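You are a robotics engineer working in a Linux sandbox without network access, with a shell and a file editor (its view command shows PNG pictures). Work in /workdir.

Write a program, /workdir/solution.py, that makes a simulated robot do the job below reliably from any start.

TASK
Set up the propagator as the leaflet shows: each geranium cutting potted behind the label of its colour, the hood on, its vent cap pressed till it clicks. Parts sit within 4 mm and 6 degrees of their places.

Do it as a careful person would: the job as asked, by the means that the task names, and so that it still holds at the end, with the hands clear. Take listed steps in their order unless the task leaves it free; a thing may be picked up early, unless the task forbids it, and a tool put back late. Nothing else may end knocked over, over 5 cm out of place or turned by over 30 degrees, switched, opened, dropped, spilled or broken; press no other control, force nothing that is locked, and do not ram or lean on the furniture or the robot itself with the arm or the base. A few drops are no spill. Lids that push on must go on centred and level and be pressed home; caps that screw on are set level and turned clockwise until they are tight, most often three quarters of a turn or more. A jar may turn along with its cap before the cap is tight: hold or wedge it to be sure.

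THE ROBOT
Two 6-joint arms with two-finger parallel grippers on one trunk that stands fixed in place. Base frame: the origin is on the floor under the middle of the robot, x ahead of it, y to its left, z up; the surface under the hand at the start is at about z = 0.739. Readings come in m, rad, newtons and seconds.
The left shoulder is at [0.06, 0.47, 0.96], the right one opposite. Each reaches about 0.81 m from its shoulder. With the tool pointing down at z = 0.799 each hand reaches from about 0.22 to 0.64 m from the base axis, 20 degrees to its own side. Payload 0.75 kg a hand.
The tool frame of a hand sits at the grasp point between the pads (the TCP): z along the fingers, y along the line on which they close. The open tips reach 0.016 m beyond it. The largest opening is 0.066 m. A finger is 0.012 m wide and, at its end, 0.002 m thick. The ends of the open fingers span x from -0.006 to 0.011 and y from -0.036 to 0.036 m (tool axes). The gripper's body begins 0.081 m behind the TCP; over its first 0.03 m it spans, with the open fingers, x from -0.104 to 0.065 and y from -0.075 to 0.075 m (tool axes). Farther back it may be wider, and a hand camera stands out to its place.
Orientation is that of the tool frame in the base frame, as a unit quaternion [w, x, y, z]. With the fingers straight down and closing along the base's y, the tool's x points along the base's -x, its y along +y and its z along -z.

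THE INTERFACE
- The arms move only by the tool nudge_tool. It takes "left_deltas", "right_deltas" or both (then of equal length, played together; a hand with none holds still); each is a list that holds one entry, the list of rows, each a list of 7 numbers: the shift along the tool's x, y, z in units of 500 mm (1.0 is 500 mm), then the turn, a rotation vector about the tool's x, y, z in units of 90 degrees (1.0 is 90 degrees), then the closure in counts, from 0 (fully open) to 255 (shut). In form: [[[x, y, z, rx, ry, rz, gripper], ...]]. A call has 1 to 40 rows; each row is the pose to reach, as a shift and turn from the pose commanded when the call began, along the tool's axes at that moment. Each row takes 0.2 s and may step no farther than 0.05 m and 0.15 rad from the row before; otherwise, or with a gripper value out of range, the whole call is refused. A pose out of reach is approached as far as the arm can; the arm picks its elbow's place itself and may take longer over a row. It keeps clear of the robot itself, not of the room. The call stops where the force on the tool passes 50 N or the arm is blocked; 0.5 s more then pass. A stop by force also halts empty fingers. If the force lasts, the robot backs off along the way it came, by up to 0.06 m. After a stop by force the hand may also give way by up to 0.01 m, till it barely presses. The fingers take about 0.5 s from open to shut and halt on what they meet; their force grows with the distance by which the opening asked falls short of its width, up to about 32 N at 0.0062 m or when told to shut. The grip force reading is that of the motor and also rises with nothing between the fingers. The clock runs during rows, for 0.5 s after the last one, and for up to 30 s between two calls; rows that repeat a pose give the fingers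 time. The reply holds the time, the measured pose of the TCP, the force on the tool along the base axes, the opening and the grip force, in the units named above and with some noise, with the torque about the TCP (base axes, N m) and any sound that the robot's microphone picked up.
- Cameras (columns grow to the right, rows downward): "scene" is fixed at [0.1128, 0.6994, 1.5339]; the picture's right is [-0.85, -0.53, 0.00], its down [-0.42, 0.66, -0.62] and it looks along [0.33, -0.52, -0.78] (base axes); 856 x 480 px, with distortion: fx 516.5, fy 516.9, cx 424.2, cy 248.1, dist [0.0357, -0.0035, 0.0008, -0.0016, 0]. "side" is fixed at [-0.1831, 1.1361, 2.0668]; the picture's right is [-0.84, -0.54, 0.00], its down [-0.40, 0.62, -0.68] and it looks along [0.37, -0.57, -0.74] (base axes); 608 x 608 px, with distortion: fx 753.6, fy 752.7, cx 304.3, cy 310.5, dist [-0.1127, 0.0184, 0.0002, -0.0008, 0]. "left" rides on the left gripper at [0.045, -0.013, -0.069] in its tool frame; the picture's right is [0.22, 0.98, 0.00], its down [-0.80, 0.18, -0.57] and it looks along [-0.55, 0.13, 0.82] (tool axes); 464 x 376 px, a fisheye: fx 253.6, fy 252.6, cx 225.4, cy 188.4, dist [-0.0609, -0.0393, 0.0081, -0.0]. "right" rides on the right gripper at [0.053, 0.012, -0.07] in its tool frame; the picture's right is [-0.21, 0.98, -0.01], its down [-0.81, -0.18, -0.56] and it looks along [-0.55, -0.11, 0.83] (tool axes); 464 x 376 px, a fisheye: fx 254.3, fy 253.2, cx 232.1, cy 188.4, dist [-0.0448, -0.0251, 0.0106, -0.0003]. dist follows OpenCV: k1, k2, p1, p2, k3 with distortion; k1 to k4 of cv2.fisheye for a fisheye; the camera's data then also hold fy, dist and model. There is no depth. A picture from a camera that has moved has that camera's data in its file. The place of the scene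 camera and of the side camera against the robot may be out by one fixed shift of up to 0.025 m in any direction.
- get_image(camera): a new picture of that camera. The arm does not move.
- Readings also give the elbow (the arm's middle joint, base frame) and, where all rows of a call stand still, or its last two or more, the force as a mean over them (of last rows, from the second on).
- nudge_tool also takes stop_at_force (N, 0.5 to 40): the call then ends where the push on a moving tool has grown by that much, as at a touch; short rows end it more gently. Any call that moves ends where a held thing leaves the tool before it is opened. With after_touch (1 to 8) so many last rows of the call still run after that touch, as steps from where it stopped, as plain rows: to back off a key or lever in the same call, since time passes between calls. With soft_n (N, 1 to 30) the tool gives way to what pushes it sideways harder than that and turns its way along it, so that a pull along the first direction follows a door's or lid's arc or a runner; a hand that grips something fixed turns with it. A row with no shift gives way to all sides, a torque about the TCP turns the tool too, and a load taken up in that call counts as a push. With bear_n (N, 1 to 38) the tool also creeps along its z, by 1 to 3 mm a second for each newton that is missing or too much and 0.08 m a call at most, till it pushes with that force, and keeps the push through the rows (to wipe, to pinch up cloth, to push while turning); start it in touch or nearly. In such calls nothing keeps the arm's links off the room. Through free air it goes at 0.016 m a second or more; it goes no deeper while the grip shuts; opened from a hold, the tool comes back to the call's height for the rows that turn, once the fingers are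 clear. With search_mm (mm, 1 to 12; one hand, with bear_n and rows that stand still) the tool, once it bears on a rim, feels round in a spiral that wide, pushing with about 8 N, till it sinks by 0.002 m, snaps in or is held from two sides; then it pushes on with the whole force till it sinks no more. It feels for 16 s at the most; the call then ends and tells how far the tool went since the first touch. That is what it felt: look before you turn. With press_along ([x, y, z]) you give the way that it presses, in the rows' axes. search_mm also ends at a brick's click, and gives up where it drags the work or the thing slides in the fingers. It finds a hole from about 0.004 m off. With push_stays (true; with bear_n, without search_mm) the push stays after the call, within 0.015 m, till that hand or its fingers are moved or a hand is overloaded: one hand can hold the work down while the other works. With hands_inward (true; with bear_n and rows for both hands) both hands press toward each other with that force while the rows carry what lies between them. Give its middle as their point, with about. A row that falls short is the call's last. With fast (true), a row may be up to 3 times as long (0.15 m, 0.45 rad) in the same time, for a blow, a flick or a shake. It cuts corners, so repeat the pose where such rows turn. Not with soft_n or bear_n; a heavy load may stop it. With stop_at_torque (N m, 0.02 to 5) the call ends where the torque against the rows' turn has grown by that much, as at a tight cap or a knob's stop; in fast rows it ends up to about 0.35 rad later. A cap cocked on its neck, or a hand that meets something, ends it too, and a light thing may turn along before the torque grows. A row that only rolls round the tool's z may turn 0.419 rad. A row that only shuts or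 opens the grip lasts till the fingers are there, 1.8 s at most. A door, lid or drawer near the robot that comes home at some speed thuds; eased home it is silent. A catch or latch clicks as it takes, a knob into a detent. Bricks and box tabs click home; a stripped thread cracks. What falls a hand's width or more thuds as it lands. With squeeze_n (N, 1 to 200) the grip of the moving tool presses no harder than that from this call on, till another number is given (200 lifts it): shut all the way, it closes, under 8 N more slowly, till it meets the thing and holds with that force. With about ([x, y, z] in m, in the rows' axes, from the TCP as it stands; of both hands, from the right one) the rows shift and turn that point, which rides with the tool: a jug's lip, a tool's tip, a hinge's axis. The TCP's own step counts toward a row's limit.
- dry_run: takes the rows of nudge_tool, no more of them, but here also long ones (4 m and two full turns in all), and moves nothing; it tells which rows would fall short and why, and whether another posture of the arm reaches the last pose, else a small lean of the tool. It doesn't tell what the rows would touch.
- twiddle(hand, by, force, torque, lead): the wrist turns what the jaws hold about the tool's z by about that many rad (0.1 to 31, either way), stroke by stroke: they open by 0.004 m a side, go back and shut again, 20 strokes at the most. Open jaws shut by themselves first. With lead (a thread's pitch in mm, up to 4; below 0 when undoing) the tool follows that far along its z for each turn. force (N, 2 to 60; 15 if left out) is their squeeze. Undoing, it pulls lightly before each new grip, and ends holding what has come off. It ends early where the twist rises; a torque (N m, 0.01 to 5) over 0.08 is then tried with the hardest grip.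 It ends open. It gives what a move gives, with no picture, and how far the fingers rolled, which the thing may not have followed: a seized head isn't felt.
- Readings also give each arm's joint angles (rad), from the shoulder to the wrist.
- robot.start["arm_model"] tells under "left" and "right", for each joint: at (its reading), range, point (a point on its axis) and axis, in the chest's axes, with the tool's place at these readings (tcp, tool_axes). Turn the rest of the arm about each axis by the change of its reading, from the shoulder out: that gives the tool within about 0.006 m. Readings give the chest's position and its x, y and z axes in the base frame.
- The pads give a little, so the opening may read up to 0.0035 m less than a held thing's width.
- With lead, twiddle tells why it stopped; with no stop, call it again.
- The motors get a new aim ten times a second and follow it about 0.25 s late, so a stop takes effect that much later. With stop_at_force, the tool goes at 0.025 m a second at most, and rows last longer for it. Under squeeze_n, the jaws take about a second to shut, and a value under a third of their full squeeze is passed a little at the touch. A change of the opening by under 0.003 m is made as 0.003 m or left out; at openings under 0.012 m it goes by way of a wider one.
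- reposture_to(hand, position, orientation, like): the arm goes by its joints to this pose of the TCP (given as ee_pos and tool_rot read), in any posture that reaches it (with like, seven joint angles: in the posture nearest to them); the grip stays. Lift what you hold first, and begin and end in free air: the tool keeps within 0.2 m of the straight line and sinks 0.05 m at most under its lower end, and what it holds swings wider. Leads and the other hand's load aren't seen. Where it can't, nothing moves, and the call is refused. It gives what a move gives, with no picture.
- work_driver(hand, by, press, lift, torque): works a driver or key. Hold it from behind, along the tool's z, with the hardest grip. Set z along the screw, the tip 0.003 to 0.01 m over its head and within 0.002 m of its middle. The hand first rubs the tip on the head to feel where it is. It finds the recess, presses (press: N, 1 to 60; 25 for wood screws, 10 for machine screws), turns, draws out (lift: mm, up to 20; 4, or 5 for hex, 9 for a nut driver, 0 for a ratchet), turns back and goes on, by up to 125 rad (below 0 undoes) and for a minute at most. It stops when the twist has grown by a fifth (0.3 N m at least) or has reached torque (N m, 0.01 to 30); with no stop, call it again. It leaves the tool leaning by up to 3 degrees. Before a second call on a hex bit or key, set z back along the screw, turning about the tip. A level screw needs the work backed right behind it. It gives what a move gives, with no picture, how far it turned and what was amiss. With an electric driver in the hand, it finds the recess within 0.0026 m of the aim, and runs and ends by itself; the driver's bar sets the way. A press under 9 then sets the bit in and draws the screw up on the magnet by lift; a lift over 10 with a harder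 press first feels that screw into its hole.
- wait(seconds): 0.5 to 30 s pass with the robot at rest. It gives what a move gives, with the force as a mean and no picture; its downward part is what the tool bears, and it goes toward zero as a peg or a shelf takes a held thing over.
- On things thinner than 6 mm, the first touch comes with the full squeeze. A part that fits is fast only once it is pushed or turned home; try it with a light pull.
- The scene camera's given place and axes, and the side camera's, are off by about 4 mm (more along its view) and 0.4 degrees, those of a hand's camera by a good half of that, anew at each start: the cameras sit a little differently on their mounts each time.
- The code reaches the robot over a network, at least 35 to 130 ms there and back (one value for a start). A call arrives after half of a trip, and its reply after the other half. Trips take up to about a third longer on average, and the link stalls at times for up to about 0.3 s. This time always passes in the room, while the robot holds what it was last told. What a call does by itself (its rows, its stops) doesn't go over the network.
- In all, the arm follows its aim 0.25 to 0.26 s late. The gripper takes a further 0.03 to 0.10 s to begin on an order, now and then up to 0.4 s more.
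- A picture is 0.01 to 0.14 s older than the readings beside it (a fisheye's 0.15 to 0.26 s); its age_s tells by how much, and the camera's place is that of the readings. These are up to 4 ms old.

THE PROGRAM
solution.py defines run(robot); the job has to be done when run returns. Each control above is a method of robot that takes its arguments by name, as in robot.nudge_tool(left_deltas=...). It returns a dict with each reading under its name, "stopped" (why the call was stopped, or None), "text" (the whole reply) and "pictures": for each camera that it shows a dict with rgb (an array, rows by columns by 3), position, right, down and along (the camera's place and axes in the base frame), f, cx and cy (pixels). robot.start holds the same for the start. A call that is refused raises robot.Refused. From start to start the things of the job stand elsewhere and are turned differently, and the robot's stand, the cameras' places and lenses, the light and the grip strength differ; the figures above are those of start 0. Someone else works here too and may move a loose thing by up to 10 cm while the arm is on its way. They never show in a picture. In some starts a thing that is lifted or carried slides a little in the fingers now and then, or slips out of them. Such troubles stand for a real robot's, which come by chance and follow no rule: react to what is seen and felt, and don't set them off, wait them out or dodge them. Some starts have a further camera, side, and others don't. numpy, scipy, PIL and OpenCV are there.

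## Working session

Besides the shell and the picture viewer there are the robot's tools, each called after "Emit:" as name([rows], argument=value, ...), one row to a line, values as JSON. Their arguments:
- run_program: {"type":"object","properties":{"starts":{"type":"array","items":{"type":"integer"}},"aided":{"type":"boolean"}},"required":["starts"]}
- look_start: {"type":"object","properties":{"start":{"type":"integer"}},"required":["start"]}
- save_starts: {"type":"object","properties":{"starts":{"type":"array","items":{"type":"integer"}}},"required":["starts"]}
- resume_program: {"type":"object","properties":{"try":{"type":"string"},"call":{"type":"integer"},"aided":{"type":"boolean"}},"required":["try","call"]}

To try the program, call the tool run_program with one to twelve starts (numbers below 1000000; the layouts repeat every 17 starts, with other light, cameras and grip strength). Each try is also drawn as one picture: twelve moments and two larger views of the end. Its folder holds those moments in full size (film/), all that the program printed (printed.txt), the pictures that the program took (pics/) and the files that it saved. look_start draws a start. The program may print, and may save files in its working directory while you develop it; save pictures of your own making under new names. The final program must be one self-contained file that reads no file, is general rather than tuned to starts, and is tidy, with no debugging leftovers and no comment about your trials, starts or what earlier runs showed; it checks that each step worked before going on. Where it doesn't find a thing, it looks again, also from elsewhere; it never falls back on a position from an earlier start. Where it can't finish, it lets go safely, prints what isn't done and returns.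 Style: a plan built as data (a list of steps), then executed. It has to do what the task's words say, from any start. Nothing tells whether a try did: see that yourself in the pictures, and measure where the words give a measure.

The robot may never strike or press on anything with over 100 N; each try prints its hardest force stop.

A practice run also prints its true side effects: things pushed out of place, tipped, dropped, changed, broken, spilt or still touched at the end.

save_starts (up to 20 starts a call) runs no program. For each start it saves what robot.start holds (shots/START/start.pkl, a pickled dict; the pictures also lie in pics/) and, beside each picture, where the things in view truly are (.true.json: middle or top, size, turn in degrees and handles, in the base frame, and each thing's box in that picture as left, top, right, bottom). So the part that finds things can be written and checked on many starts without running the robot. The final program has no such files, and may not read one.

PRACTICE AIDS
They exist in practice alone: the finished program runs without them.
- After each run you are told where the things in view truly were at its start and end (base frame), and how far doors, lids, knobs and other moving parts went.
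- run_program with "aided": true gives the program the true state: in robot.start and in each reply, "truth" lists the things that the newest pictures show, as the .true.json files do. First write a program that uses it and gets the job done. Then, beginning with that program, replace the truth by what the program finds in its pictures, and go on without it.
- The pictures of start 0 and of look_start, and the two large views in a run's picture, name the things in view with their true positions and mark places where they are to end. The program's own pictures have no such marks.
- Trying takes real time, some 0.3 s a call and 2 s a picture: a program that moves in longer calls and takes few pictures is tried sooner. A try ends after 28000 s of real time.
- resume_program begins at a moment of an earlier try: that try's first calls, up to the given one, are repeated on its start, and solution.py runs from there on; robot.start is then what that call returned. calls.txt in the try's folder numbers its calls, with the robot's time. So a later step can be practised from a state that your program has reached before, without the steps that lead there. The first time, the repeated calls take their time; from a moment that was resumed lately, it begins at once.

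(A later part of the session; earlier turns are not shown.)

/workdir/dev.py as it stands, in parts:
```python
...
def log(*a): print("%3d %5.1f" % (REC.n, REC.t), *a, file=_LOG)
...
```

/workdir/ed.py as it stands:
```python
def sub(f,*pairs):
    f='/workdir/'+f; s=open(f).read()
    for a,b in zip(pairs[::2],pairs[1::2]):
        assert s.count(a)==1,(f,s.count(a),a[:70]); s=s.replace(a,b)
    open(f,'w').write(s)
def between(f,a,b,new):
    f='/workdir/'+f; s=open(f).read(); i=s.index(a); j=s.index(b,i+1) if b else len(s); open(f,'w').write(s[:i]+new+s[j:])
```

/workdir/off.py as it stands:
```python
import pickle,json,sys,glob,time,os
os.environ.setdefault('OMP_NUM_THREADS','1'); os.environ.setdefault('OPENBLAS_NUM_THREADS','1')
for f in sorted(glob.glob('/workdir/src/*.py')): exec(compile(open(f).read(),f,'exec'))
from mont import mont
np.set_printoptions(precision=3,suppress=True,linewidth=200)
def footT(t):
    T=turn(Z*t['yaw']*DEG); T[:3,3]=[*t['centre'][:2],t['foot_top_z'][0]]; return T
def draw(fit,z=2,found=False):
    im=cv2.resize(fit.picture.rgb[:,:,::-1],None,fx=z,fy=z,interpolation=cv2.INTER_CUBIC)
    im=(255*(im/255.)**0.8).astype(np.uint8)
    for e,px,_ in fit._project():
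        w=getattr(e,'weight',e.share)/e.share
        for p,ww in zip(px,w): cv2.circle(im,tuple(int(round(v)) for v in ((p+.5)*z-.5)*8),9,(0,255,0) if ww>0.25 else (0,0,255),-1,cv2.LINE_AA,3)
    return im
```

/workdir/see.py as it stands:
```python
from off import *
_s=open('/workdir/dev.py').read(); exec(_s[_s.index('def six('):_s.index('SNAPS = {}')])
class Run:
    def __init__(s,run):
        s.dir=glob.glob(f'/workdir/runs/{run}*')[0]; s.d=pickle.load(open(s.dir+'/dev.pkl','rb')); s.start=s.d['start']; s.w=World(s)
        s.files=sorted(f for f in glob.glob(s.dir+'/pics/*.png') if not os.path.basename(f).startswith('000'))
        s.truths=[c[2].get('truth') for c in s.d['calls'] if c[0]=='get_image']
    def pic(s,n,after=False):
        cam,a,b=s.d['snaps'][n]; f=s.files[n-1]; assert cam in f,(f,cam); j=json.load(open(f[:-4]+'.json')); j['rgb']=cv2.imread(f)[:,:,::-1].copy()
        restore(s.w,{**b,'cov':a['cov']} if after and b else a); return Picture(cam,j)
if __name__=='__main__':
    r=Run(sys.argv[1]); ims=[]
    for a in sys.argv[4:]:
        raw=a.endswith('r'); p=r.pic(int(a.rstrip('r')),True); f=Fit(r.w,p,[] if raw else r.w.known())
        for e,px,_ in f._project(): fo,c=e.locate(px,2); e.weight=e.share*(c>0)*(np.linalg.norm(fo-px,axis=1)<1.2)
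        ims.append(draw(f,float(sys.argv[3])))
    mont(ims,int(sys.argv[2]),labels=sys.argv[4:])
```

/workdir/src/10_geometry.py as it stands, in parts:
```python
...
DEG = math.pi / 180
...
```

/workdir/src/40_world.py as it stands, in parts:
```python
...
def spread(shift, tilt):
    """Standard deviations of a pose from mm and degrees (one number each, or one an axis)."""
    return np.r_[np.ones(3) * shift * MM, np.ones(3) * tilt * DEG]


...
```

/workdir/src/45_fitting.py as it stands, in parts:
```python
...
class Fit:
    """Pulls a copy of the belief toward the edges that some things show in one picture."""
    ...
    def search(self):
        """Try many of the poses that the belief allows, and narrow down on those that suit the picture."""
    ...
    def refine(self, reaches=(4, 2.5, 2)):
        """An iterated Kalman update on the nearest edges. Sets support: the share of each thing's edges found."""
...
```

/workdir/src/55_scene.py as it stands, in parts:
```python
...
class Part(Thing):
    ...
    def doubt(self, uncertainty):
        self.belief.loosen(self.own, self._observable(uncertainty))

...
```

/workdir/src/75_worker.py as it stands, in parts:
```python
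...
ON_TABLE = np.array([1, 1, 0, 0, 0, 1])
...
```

```bash
cd /workdir && cat > lr.sh <<'E'
#!/bin/bash
# lr.sh RUN firstcall lastcall [grep] [width]
sed 's/  */ /g;s/^ //' /workdir/runs/$1*/log.txt | awk -v a=$2 -v b=$3 '$1>=a&&$1<=b' | grep -E "${4:-.}" | cut -d' ' -f1,3- | cut -c1-${5:-150}
E
chmod +x lr.sh; ./lr.sh 011_start0 135 149; echo; ./lr.sh 011_start8 66 99 'move|misfit|TRIAL'; ./lr.sh 011_start8 165 173
```

```text
135 move l [491.1 81.7 94.9] miss [ 0.4 0.9 1.3 0.1 -0.1 -0. ] F [0.5 0.9 2.6]
136 look#50 left n4 weak {'base': 0.24, 'grid': 0.26} | purple label 1.00 err[ 0.9 -0.6 -2.1] yaw4 tilt 1/2 0.2s
136 misfit [1. 0.5 1. ] [ 1. -0.5 0.9 -0.3 -0.3 -0.2]
137 move l [491.2 81.9 86.6] miss [-0.2 -0.4 -0.3 -0.1 0.2 -0.1] F [ 0.3 -0.4 2.4]
138 look#51 left n4 weak {'base': 0.0, 'grid': 0.14} | purple label 1.00 err[ 1.4 -1. -3. ] yaw4 tilt 0/2 0.2s
138 misfit [0.5 0.4 0.4] [-0.5 0.4 -0.4 0.2 -0.1 -0.1]
139 move l [491.1 82.1 85.7] miss [ 0.3 -1.1 0.6 0. 0.1 -0.1] F [ 14.3 -11.9 -1.1]
140 look#52 left n4 weak {'base': 0.0, 'grid': 0.17} | purple label 1.00 err[ 1. -0.4 -2.6] yaw4 tilt 0/2 0.2s
140 misfit [1.1 0.3 0.9] [-1.1 -0.3 0.9 0. 0.1 0. ]
141 move l [491.2 81.9 85.6] miss [ 0.3 -0.9 1. -0.2 -0.1 0. ] F [ 13. -13.6 -1.1]
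142 look#53 left n4 weak {'grid': 0.59} | purple label 0.86 err[ 0.8 -1.6 -2.9] yaw4 tilt 1/2 0.2s
142 misfit [ 5.4 26. 0.9] [ 5.3 25.3 0.8 -0.1 0.4 -5.1]
143 move l [516.7 78.4 85.7] miss [-2.8 -0.9 -3.3 0.2 0.4 -0.4] F [-15. 11.4 -0.2]
144 look#54 left n4 weak {'base': 0.03, 'grid': 0.09, 'hood': 0.0} | purple label 1.00 err[ 1.5 -1.7 -3. ] yaw4 tilt 0/1 0.1s
144 misfit [0.3 3.5 3.5] [-0.3 3.4 -3.4 0.4 -0.3 -0.6]
145 move l [516.7 78.5 85.9] miss [-1.6 0.3 -4.4 0.3 0.3 0.1] F [ 13. -13.4 -2. ]
146 look#55 left n4 weak {'base': 0.03, 'grid': 0.07, 'hood': 0.0} | purple label 1.00 err[ 1.9 -1.5 -2.8] yaw3 tilt 1/1 0.1s
146 misfit [0.8 1.9 4.4] [ 0.8 1.9 -4.3 0.3 -0.5 -0. ]
147 move l [516.8 78.7 71.9] miss [ 1.1 0.1 6.7 -0.3 -0.2 0.1] F [ 12.8 -13.5 -1. ]
148 move l [517.9 78.7 103.6] miss [ 3. -0.4 9. -0.8 -0.7 0.2] F [-5.7 4.3 -1.1]
149 look#56 left n4 weak {'base': 0.08, 'grid': 0.15, 'hood': 0.01} | purple label 1.00 err[ 0.7 -2.4 -2.5] yaw1 tilt 2/3 0.2s
149 TRIAL plain False inhand [ 0.1 0.4 -0.3 -0.2 -0.1 -2.9] base [16.3 -0.6 5.5]

66 move l [501.1 49.7 114.2] miss [ 0.5 1.6 6.6 -0.5 -0.4 0.2] F [ 11.5 -11.4 0.6]
68 move l [501.3 49.8 96.6] miss [-0.6 -0.1 2.8 0. -0. -0.2] F [-7.9 7.4 1. ]
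69 misfit [0.7 0.7 2.5] [ 0.7 -0.7 2.4 0.6 -0.1 -0.1]
70 move l [501.8 50.4 87.9] miss [ 1.2 -1.9 1.5 -0.2 -0.3 -0.3] F [-13.1 10.9 -1. ]
71 misfit [1.6 1.5 0.9] [ 1.6 1.4 0.9 0.1 -0.1 -0.2]
72 move l [501.8 50.1 87.3] miss [-0.3 0.6 -4.4 0.1 0.4 0.2] F [ 14.4 -13.5 1.1]
73 misfit [0.3 0.6 4.1] [-0.3 -0.6 -4. -0.4 0.6 0.2]
74 move l [501.8 50.7 87.4] miss [ 0.1 0.1 -4. 0.4 0.5 0.3] F [ 14.7 -12.7 -0.6]
75 misfit [0.4 0.6 4.2] [-0.4 -0.6 -4.1 -0.5 0.7 0.3]
76 move l [501.8 51. 87.5] miss [-1. 1.3 -4.3 0.3 0.2 -0.1] F [ 15. -13. -2.4]
77 misfit [1.3 1.5 4.1] [-1.3 -1.5 -4. -0.2 0.4 -0.1]
78 move l [501.8 51.2 87.6] miss [-1.4 0.7 -2.4 0.2 0.3 -0. ] F [ 5. -3.9 -2.9]
79 misfit [0.7 1. 1.7] [-0.7 -1. -1.7 -0.1 0.3 -0. ]
80 move l [501.8 51.4 73.4] miss [ 1.9 -1. 8.9 -0.5 -0.4 0.3] F [ 5.1 -4. 12.2]
81 move l [503.7 50.2 107.2] miss [-0.2 -0.6 -0.7 -0.2 0. -0.1] F [-0.6 0. -4.5]
82 TRIAL plain False inhand [ 0.2 -0. -0.6 0.1 0.9 0.3] base [ 0.9 -0.3 0. ]
83 move l [500.7 43.1 98.3] miss [-13.9 15.3 3.9 -0.2 -0.3 0.3] F [-1.2 1.4 -3.9]
84 misfit [14.7 14.2 0.1] [-14.6 -14.2 0.1 0.1 -0.3 0.3]
85 move l [500.8 43.8 90. ] miss [-12.7 11.4 3. 0.1 -0.2 -0.3] F [-9.2 8.4 -0.4]
86 misfit [12.4 11.9 1. ] [-12.4 -11.8 0.9 0.2 0.8 -0.2]
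87 move l [500.4 44.1 89.3] miss [-9.7 9.6 2.2 -0.4 -0.2 0. ] F [-10.2 10. -0.6]
88 misfit [ 9.2 10.6 1.2] [ -9.2 -10.6 1.2 0.1 -0.1 0.1]
89 move l [500.9 44.3 89.1] miss [-11.5 9.9 -1.3 -0.2 -0. 0.3] F [ 12.5 -12.4 0.9]
90 misfit [ 9.2 11.8 3.3] [ -9.2 -11.8 -3.3 -0. -0.1 0.1]
91 move l [501. 44.4 89.5] miss [-10.4 10.6 3.1 -0.1 -0.4 0.2] F [-10. 10.5 -1.2]
92 misfit [11.5 10.7 0.5] [-11.5 -10.6 0.5 0.2 0.1 0.4]
93 move l [501.1 44.2 89.2] miss [-10.4 11. -1.1 -0.1 0. -0.2] F [ 2.2 -2.4 5.1]
94 misfit [10.8 11. 3.6] [-10.8 -10.9 -3.5 -0.1 0.2 -0.2]
96 move l [503.1 51.3 80.4] miss [ 2.1 -1.4 2.4 0.1 -0.3 -0.3] F [ 15.1 -12.9 0. ]
97 move l [502.5 51.9 73.9] miss [ 2.9 -1. 9. -0.4 -0.7 0.1] F [ 12.7 -10.7 3.6]
98 move l [505.6 50.8 108. ] miss [ 0.4 0.3 -4.8 0.4 0.3 -0.1] F [ 2.3 -1.1 -4. ]
99 TRIAL drag False inhand [ 0.3 0.2 -1. -0.1 0.8 0.3] base [ 1.5 -0.5 0.7]
165 move l [531.8 54.1 91.1] miss [-0.6 -4.4 3. -0.5 -0.4 -0.1] F [ 5.7 -6. 13.4]
166 look#64 left n7 weak {'base': 0.0, 'grid': 0.16, 'hood': 0.09} | purple label 1.00 err[ 2.7 -3.7 -2.3] yaw12 tilt 11/12 0.1s
166 misfit [5. 1.1 2. ] [ 5. -1.1 1.9 0.2 -0.5 -0.1]
167 move l [531.9 54. 91. ] miss [-2.3 -3.6 2. -0.7 -0.2 -0.4] F [-4.3 -0.9 9.5]
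168 look#65 left n7 weak {'base': 0.0, 'grid': 0.12, 'hood': 0.05} | purple label 1.00 err[ 1.5 -3.2 -2.5] yaw12 tilt 11/12 0.1s
168 misfit [4.3 2.4 2.1] [ 4.3 -2.3 2. 0.1 -0.6 -0.4]
170 move l [530.8 46.4 83. ] miss [ 4.1 7.3 10.2 0.2 -0.9 0.4] F [-9.4 9.6 14.4]
171 move l [531.5 45.9 76.6] miss [ 4.5 5.5 16.9 -0.7 -1.5 0.8] F [ 4.4 -4. 19.9]
172 move l [536.4 51.2 118.5] miss [ 1.3 9.6 -14.9 1.7 0.6 0.5] F [-0.9 1.5 1. ]
173 look#66 left n6 weak {'base': 0.07, 'grid': 0.15, 'hood': 0.11} | purple label 1.00 err[ 1.4 -3.1 -3.4] yaw11 tilt 2/2 0.2s
173 TRIAL drag False inhand [-1.3 0.1 0.9 0.3 2.5 -0. ] base [17. -2.4 6.4]
```

```bash
cd /workdir && ./lr.sh 011_start0 116 134 'move|look' 140; python3 see.py 011_start0 3 1.3 47 48 49 53 53r 19
```

```text
116 move l [491.5 74.6 95.4] miss [-7.8 7.4 -4. 0.4 0.2 0.3] F [-11.1 12.4 -0.5]
117 look#43 left n4 weak {'base': 0.0, 'grid': 0.19} | purple label 1.00 err[ 0.8 0.5 -1.4] yaw2 tilt 10/9 0.2s
118 move l [491.7 74.2 86.5] miss [-5.9 4.9 5.7 -0.4 -0.5 0.1] F [ 12.2 -14.1 -1.3]
119 look#44 left n4 weak {'base': 0.0, 'grid': 0.17} | purple label 0.66 err[ 0.3 -1. -1.5] yaw2 tilt 10/9 0.2s
120 move l [491.6 74.5 85.6] miss [-3.8 3.8 0. -0.1 -0.2 0. ] F [-10.5 10.6 -0.1]
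121 look#45 left n4 weak {'base': 0.0, 'grid': 0.16} | purple label 0.66 err[ 1. -0.7 -0.9] yaw3 tilt 10/9 0.2s
122 move l [491.5 74.5 85.8] miss [-5.4 4. -0.6 -0.1 0.3 -0.3] F [-10.3 11.6 -0.6]
123 look#46 left n4 weak {'base': 0.0, 'grid': 0.17} | purple label 0.65 err[ 1.4 -1.6 -1.3] yaw3 tilt 10/8 0.2s
124 move l [491.4 74.6 86.1] miss [-4.4 4.4 0.2 0.2 0.1 -0.1] F [-9.2 9.5 0.3]
125 look#47 left n4 weak {'base': 0.0, 'grid': 0.18} | purple label 0.65 err[ 1.6 -1.1 -2.3] yaw3 tilt 10/9 0.2s
126 move l [491.3 74.6 86.4] miss [-3.7 3.5 0.4 -0.1 -0.1 -0. ] F [-10.7 10.1 0. ]
127 look#48 left n4 weak {'base': 0.0, 'grid': 0.16} | purple label 0.67 err[ 1.1 -2. -2.5] yaw4 tilt 10/9 0.2s
129 move l [491.1 81.3 77.8] miss [-0.4 -1.4 -1.3 -0.1 0.1 0.1] F [ 6.6 -7. -3.5]
130 move l [491.2 81.8 71.5] miss [-0. -1. 1.2 -0.2 0. 0.1] F [-3.6 1.4 2. ]
131 move l [491.2 81.8 64.2] miss [ 0.3 -0.1 -0.2 0.1 -0.1 0.1] F [ 2.3 -2.5 2.7]
132 move l [491.3 81.8 56.9] miss [ 0.5 -0.5 0.8 0.1 -0.1 0.1] F [-0.2 -0.7 1.6]
133 move l [491.8 81.4 109.7] miss [ 0.8 0.3 -2.6 0. -0.1 0.4] F [-0.8 1.4 -4.8]
134 look#49 left n4 weak {'base': 0.0, 'grid': 0.2} | purple label 1.00 err[ 1.2 -0.4 -1.9] yaw4 tilt 1/2 0.2s
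```

View /workdir/v/a.png

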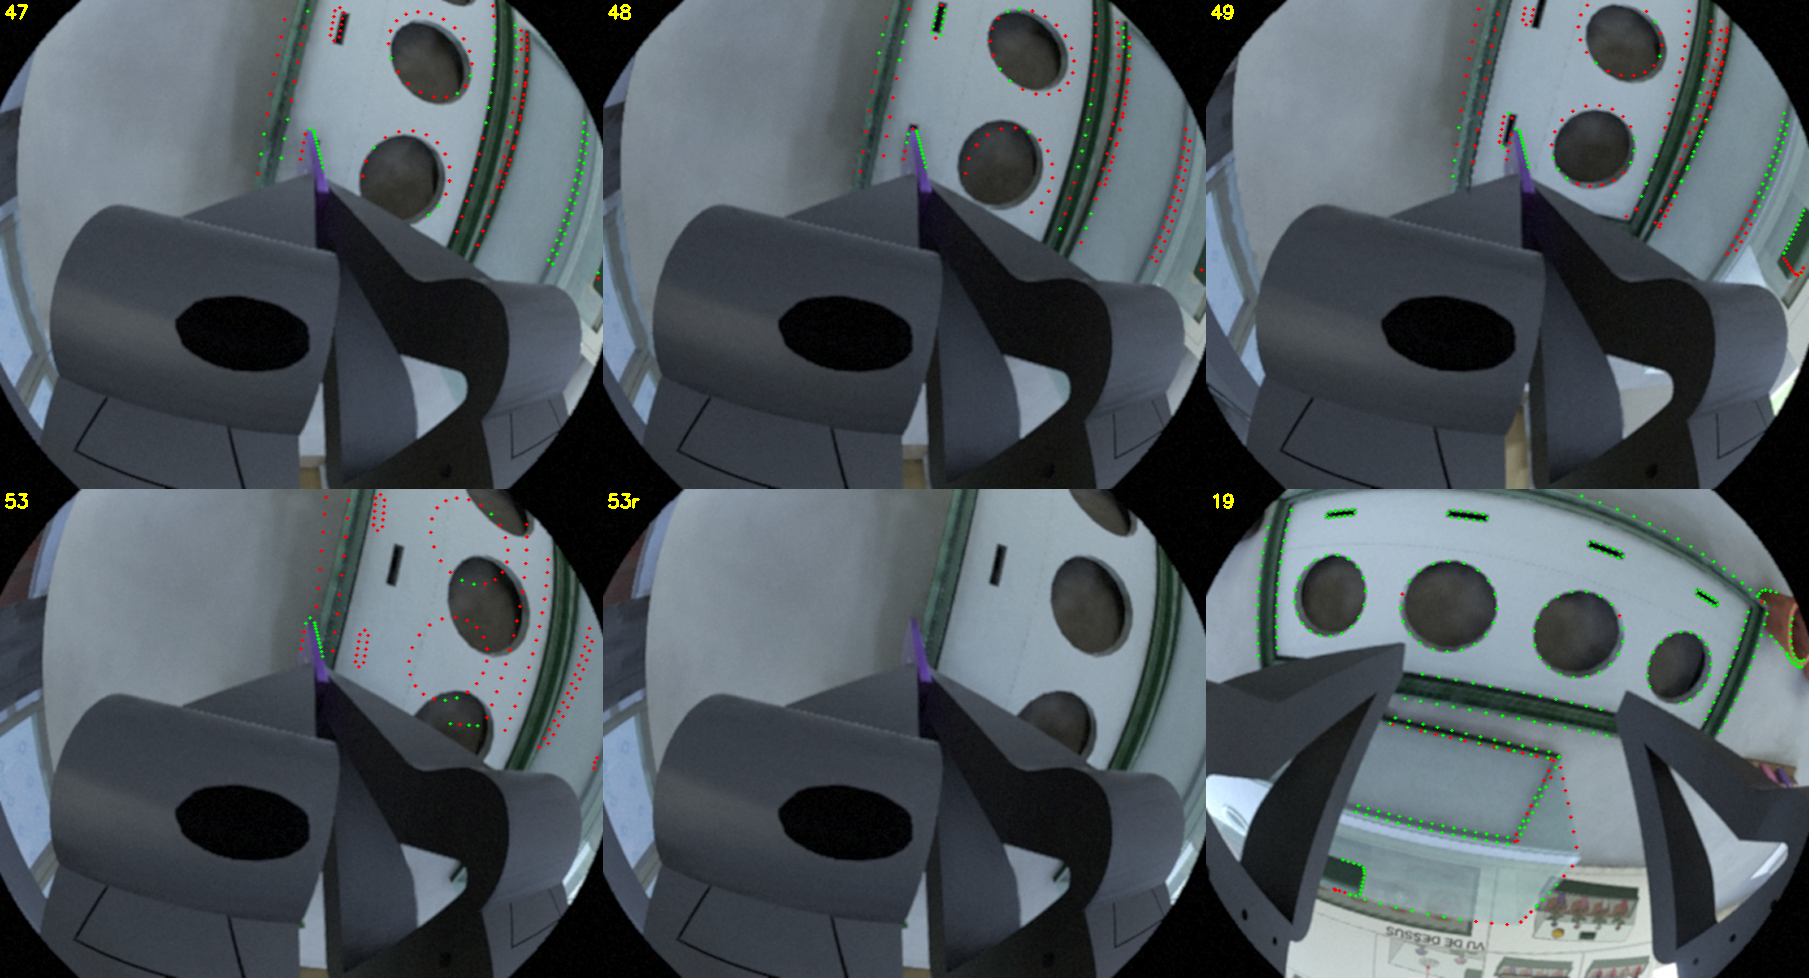

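```bash
cd /workdir && ./lr.sh 011_start0 66 115 'look' 80 | tr '\n' ';' | sed 's/left//g;s/purple label//g;s/err[^;]*//g'; cat > t7.py <<'E'
from see import *
r=Run('011_start0'); w=r.w; P=w.parts
for n in (20,26,30,34,36,40,42,43,45,47,49,53):
    p=r.pic(n); a=w.arms['left']; m=w.belief.mean.copy(); sd=np.sqrt(np.diag(w.belief.cov))
    out=[]
    for k in (0,1):
        r.pic(n)
        if k: P['grid'].doubt(spread(2,2))
        P['base'].doubt(spread(4,2)*ON_TABLE); f=Fit(w,p,[P['base'],P['grid']]).search().refine(); out.append(([round(float(v),2) for v in f.support.values()],round(f.surprise,1)))
    print(n,'%.3f'%w.size,(m[a.offsets]/DEG).round(1),'grid',(m[P['grid'].own]/spread(1,1)).round(1),'sd',(sd[P['base'].own]/spread(1,1))[[0,1,5]].round(1),out,(f.state[P['grid'].own]/spread(1,1)).round(1))
E
python3 t7.py | sed 's/  */ /g'
```

```text
67 look#24  n4 weak {} |  0.73 ;69 look#25  n4 weak {} |  0.66 ;71 look#26  n4 weak {} |  0.66 ;73 look#27  n4 weak {} |  0.68 ;75 look#28  n4 weak {} |  0.62 ;77 look#29  n4 weak {} |  0.62 ;79 look#30  n4 weak {} |  0.59 ;84 look#31  n4 weak {} |  0.64 ;86 look#32  n4 weak {} |  0.47 ;88 look#33  n4 weak {} |  0.74 ;90 look#34  n4 weak {} |  0.56 ;95 look#35  n4 weak {'base': 0.49} |  0.96 ;97 look#36  n4 weak {'base': 0.47} |  1.00 ;99 look#37  n4 weak {'base': 0.48} |  0.70 ;101 look#38  n4 weak {'base': 0.33} |  0.72 ;103 look#39  n4 weak {'base': 0.46} |  0.81 ;105 look#40  n4 weak {'base': 0.45} |  0.89 ;107 look#41  n4 weak {'base': 0.56} |  1.00 ;115 look#42  n4 weak {'base': 0.05, 'grid': 0.16} |  1.00 ;Traceback (most recent call last):
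  File "/workdir/t7.py", line 9, in <module>
    P['base'].doubt(spread(4,2)*ON_TABLE); f=Fit(w,p,[P['base'],P['grid']]).search().refine(); out.append(([round(float(v),2) for v in f.support.values()],round(f.surprise,1)))
                                                                                                                                                                 ^^^^^^^^^^
AttributeError: 'Fit' object has no attribute 'surprise'
```

```bash
cd /workdir && ls runs/011_start0/pics | sed -n '1,14p' | tr '\n' ' '; ls runs/011_start0/pics/*.png | wc -l; python3 -c "
from see import *
r=Run('011_start0'); print(len(r.d['snaps']))"; sed -i 's/round(f.surprise,1)/round(getattr(f,"surprise",0),1)/' t7.py; python3 t7.py | sed 's/  */ /g'
```

```text
000_left.json 000_left.png 000_right.json 000_right.png 000_scene.json 000_scene.png 000_side.json 000_side.png 009_scene.json 009_scene.png 013_right.json 013_right.png 015_right.json 015_right.png 349
345
20 0.951 [ 0.7 -0.6 0.1 -2.2 1.7 0.7] grid [ 0.1 -0.8 0.7 0.2 0. -0. ] sd [1.4 1.2 0.4] [([], 0), ([], 0)] [ 0.1 -0.8 0.7 0.2 0. -0. ]
26 0.950 [ 0.8 -0.6 -0. -2.2 1.7 0.8] grid [-0. -0.8 0.6 0.3 0.1 0. ] sd [1.4 1.1 0.3] [([0.73, 1.0], 1.3), ([1.0, 1.0], 0.5)] [-0.1 -1.1 1.3 0.5 -0.1 0.3]
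30 0.950 [ 0.8 -0.6 -0. -2.2 1.7 0.8] grid [-0. -0.8 0.7 0.4 0. 0.1] sd [1.3 1.1 0.3] [([0.72, 1.0], 1.0), ([0.41, 1.0], 1.1)] [0. 0.9 0.1 0.7 0.1 0.4]
34 0.950 [ 0.8 -0.6 -0. -2.2 1.7 0.8] grid [-0. -0.8 0.6 0.4 0. 0.1] sd [1.4 1.1 0.2] [([0.15, 0.22], 3.0), ([0.12, 0.27], 4.1)] [ 0.5 -1.1 -2.6 -1.7 -1.6 4.6]
36 0.950 [ 0.8 -0.6 -0. -2.2 1.7 0.8] grid [-0. -0.8 0.6 0.4 0. 0.1] sd [2.1 1.9 0.6] [([0.09, 0.18], 2.6), ([0.13, 0.21], 2.3)] [ 1.4 -1.3 -0.5 0.1 1.1 -0.4]
40 0.950 [ 0.8 -0.6 -0. -2.2 1.7 0.8] grid [-0. -0.8 0.6 0.4 0. 0.1] sd [1.3 1.1 0.2] [([0.07, 0.13], 3.2), ([0.07, 0.18], 3.4)] [ 2.5 -0.6 -1.5 -0.8 1.7 1.6]
42 0.950 [ 0.8 -0.6 -0.1 -2.2 1.7 0.8] grid [-0. -0.8 0.6 0.4 0. 0.1] sd [2.4 2.3 1. ] [([0.86, 0.87], 5.0), ([0.41, 1.0], 2.7)] [-0.4 -0.7 -4.3 0.4 -0.9 -0.2]
43 0.950 [ 0.8 -0.6 -0.1 -2.2 1.7 0.8] grid [-0. -0.8 0.6 0.4 0. 0.1] sd [2.8 2.7 1.1] [([0.19, 0.1], 1.2), ([0.08, 0.18], 1.5)] [-0.4 1.2 0.3 0.7 -0.7 1.1]Traceback (most recent call last):
  File "/workdir/t7.py", line 4, in <module>
    p=r.pic(n); a=w.arms['left']; m=w.belief.mean.copy(); sd=np.sqrt(np.diag(w.belief.cov))
  File "/workdir/see.py", line 9, in pic
    cam,a,b=s.d['snaps'][n]; f=s.files[n-1]; assert cam in f,(f,cam); j=json.load(open(f[:-4]+'.json')); j['rgb']=cv2.imread(f)[:,:,::-1].copy()
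                                                    ^^^^^^^^
AssertionError: ('/workdir/runs/011_start0/pics/1039_scene.png', 'left')
```

```bash
cd /workdir && python3 - <<'E'
from ed import *
sub('see.py',"s.files=sorted(f for f in glob.glob(s.dir+'/pics/*.png') if not os.path.basename(f).startswith('000'))","s.files=sorted((f for f in glob.glob(s.dir+'/pics/*.png') if not os.path.basename(f).startswith('000')),key=lambda f:int(os.path.basename(f).split('_')[0]))")
E
python3 t7.py | sed 's/  */ /g' | cut -d' ' -f1,10-; ./lr.sh 011_start0 106 115 move;  python3 see.py 011_start0 3 1.3 36 41 42 45 49 53
```

```text
20 grid [ 0.1 -0.8 0.7 0.2 0. -0. ] sd [1.4 1.2 0.4] [([], 0), ([], 0)] [ 0.1 -0.8 0.7 0.2 0. -0. ]
26 grid [-0. -0.8 0.6 0.3 0.1 0. ] sd [1.4 1.1 0.3] [([0.73, 1.0], 1.3), ([1.0, 1.0], 0.5)] [-0.1 -1.1 1.3 0.5 -0.1 0.3]
30 grid [-0. -0.8 0.7 0.4 0. 0.1] sd [1.3 1.1 0.3] [([0.72, 1.0], 1.0), ([0.41, 1.0], 1.1)] [0. 0.9 0.1 0.7 0.1 0.4]
34 grid [-0. -0.8 0.6 0.4 0. 0.1] sd [1.4 1.1 0.2] [([0.83, 1.0], 0.6), ([0.78, 1.0], 0.3)] [-0.1 -0.6 0.3 0.4 -0.1 -0.1]
36 grid [-0. -0.8 0.6 0.4 0. 0.1] sd [2.1 1.9 0.6] [([0.44, 1.0], 0.4), ([0.62, 1.0], 0.3)] [-0. -0.5 0.6 0.3 0.1 0. ]
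40 grid [-0. -0.8 0.6 0.4 0. 0.1] sd [1.3 1.1 0.2] [([0.41, 0.98], 1.1), ([0.46, 0.98], 0.3)] [-0.1 -0.6 0.2 0.2 0.2 0.2]
42 grid [-0. -0.8 0.6 0.4 0. 0.1] sd [2.4 2.3 1. ] [([0.97, 1.0], 4.3), ([0.82, 1.0], 4.0)] [ 0.4 -0.4 0.5 0.4 0.1 1.1]
43 grid [-0. -0.8 0.6 0.4 0. 0.1] sd [2.8 2.7 1.1] [([1.0, 1.0], 4.3), ([0.82, 1.0], 3.9)] [ 0.3 -0.1 0.4 0.3 0.1 0.5]
45 grid [-0. -0.8 0.6 0.4 0. 0.1] sd [2.8 2.7 1.1] [([1.0, 1.0], 4.4), ([0.96, 1.0], 4.1)] [ 0.6 -0.3 1.2 0.4 -0.1 0.4]
47 grid [-0. -0.8 0.6 0.4 0. 0.1] sd [2.8 2.7 1.1] [([1.0, 1.0], 4.3), ([0.94, 0.99], 3.9)] [ 0.5 -0.4 0.2 0.2 0.2 0.7]
49 grid [-0. -0.8 0.6 0.4 0. 0.1] sd [3.5 3.4 1.5] [([0.94, 0.98], 4.0), ([0.94, 0.99], 3.8)] [ 0.8 -0.7 0.8 0.4 0.1 0.7]
53 grid [-0. -0.8 0.6 0.4 0.1 0.1] sd [3.8 3.7 1.6] [([1.0, 0.99], 3.9), ([0.93, 1.0], 3.7)] [ 0.3 -0.7 0.8 0.4 0.1 0.8]
106 move l [497.3 74.2 85.7] miss [-25.2 22.6 10.4 -0.8 -0.6 0.2] F [ 13.5 -12.9 -0.5]
110 move l [492.3 80.8 76.9] miss [-1.1 -1.4 1.3 0.2 -0.1 -0.3] F [ 12.9 -13.2 -1.3]
111 move l [491.7 81.4 70.5] miss [-1.1 0.1 -1.3 0.2 -0.2 -0.2] F [ 6.6 -7. 0.6]
112 move l [491.7 81.4 63.3] miss [-0.9 0.8 -2.1 0.2 0. -0.2] F [-10.3 9.5 0.6]
113 move l [491.8 81.4 56. ] miss [-0.8 2.2 -4.9 0.7 0.5 -0.2] F [-7.7 7.2 1.3]
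114 move l [490.8 83.7 103.2] miss [-0.1 1.2 -0.6 0.1 -0. -0.3] F [-0.5 0.7 -4.8]
```

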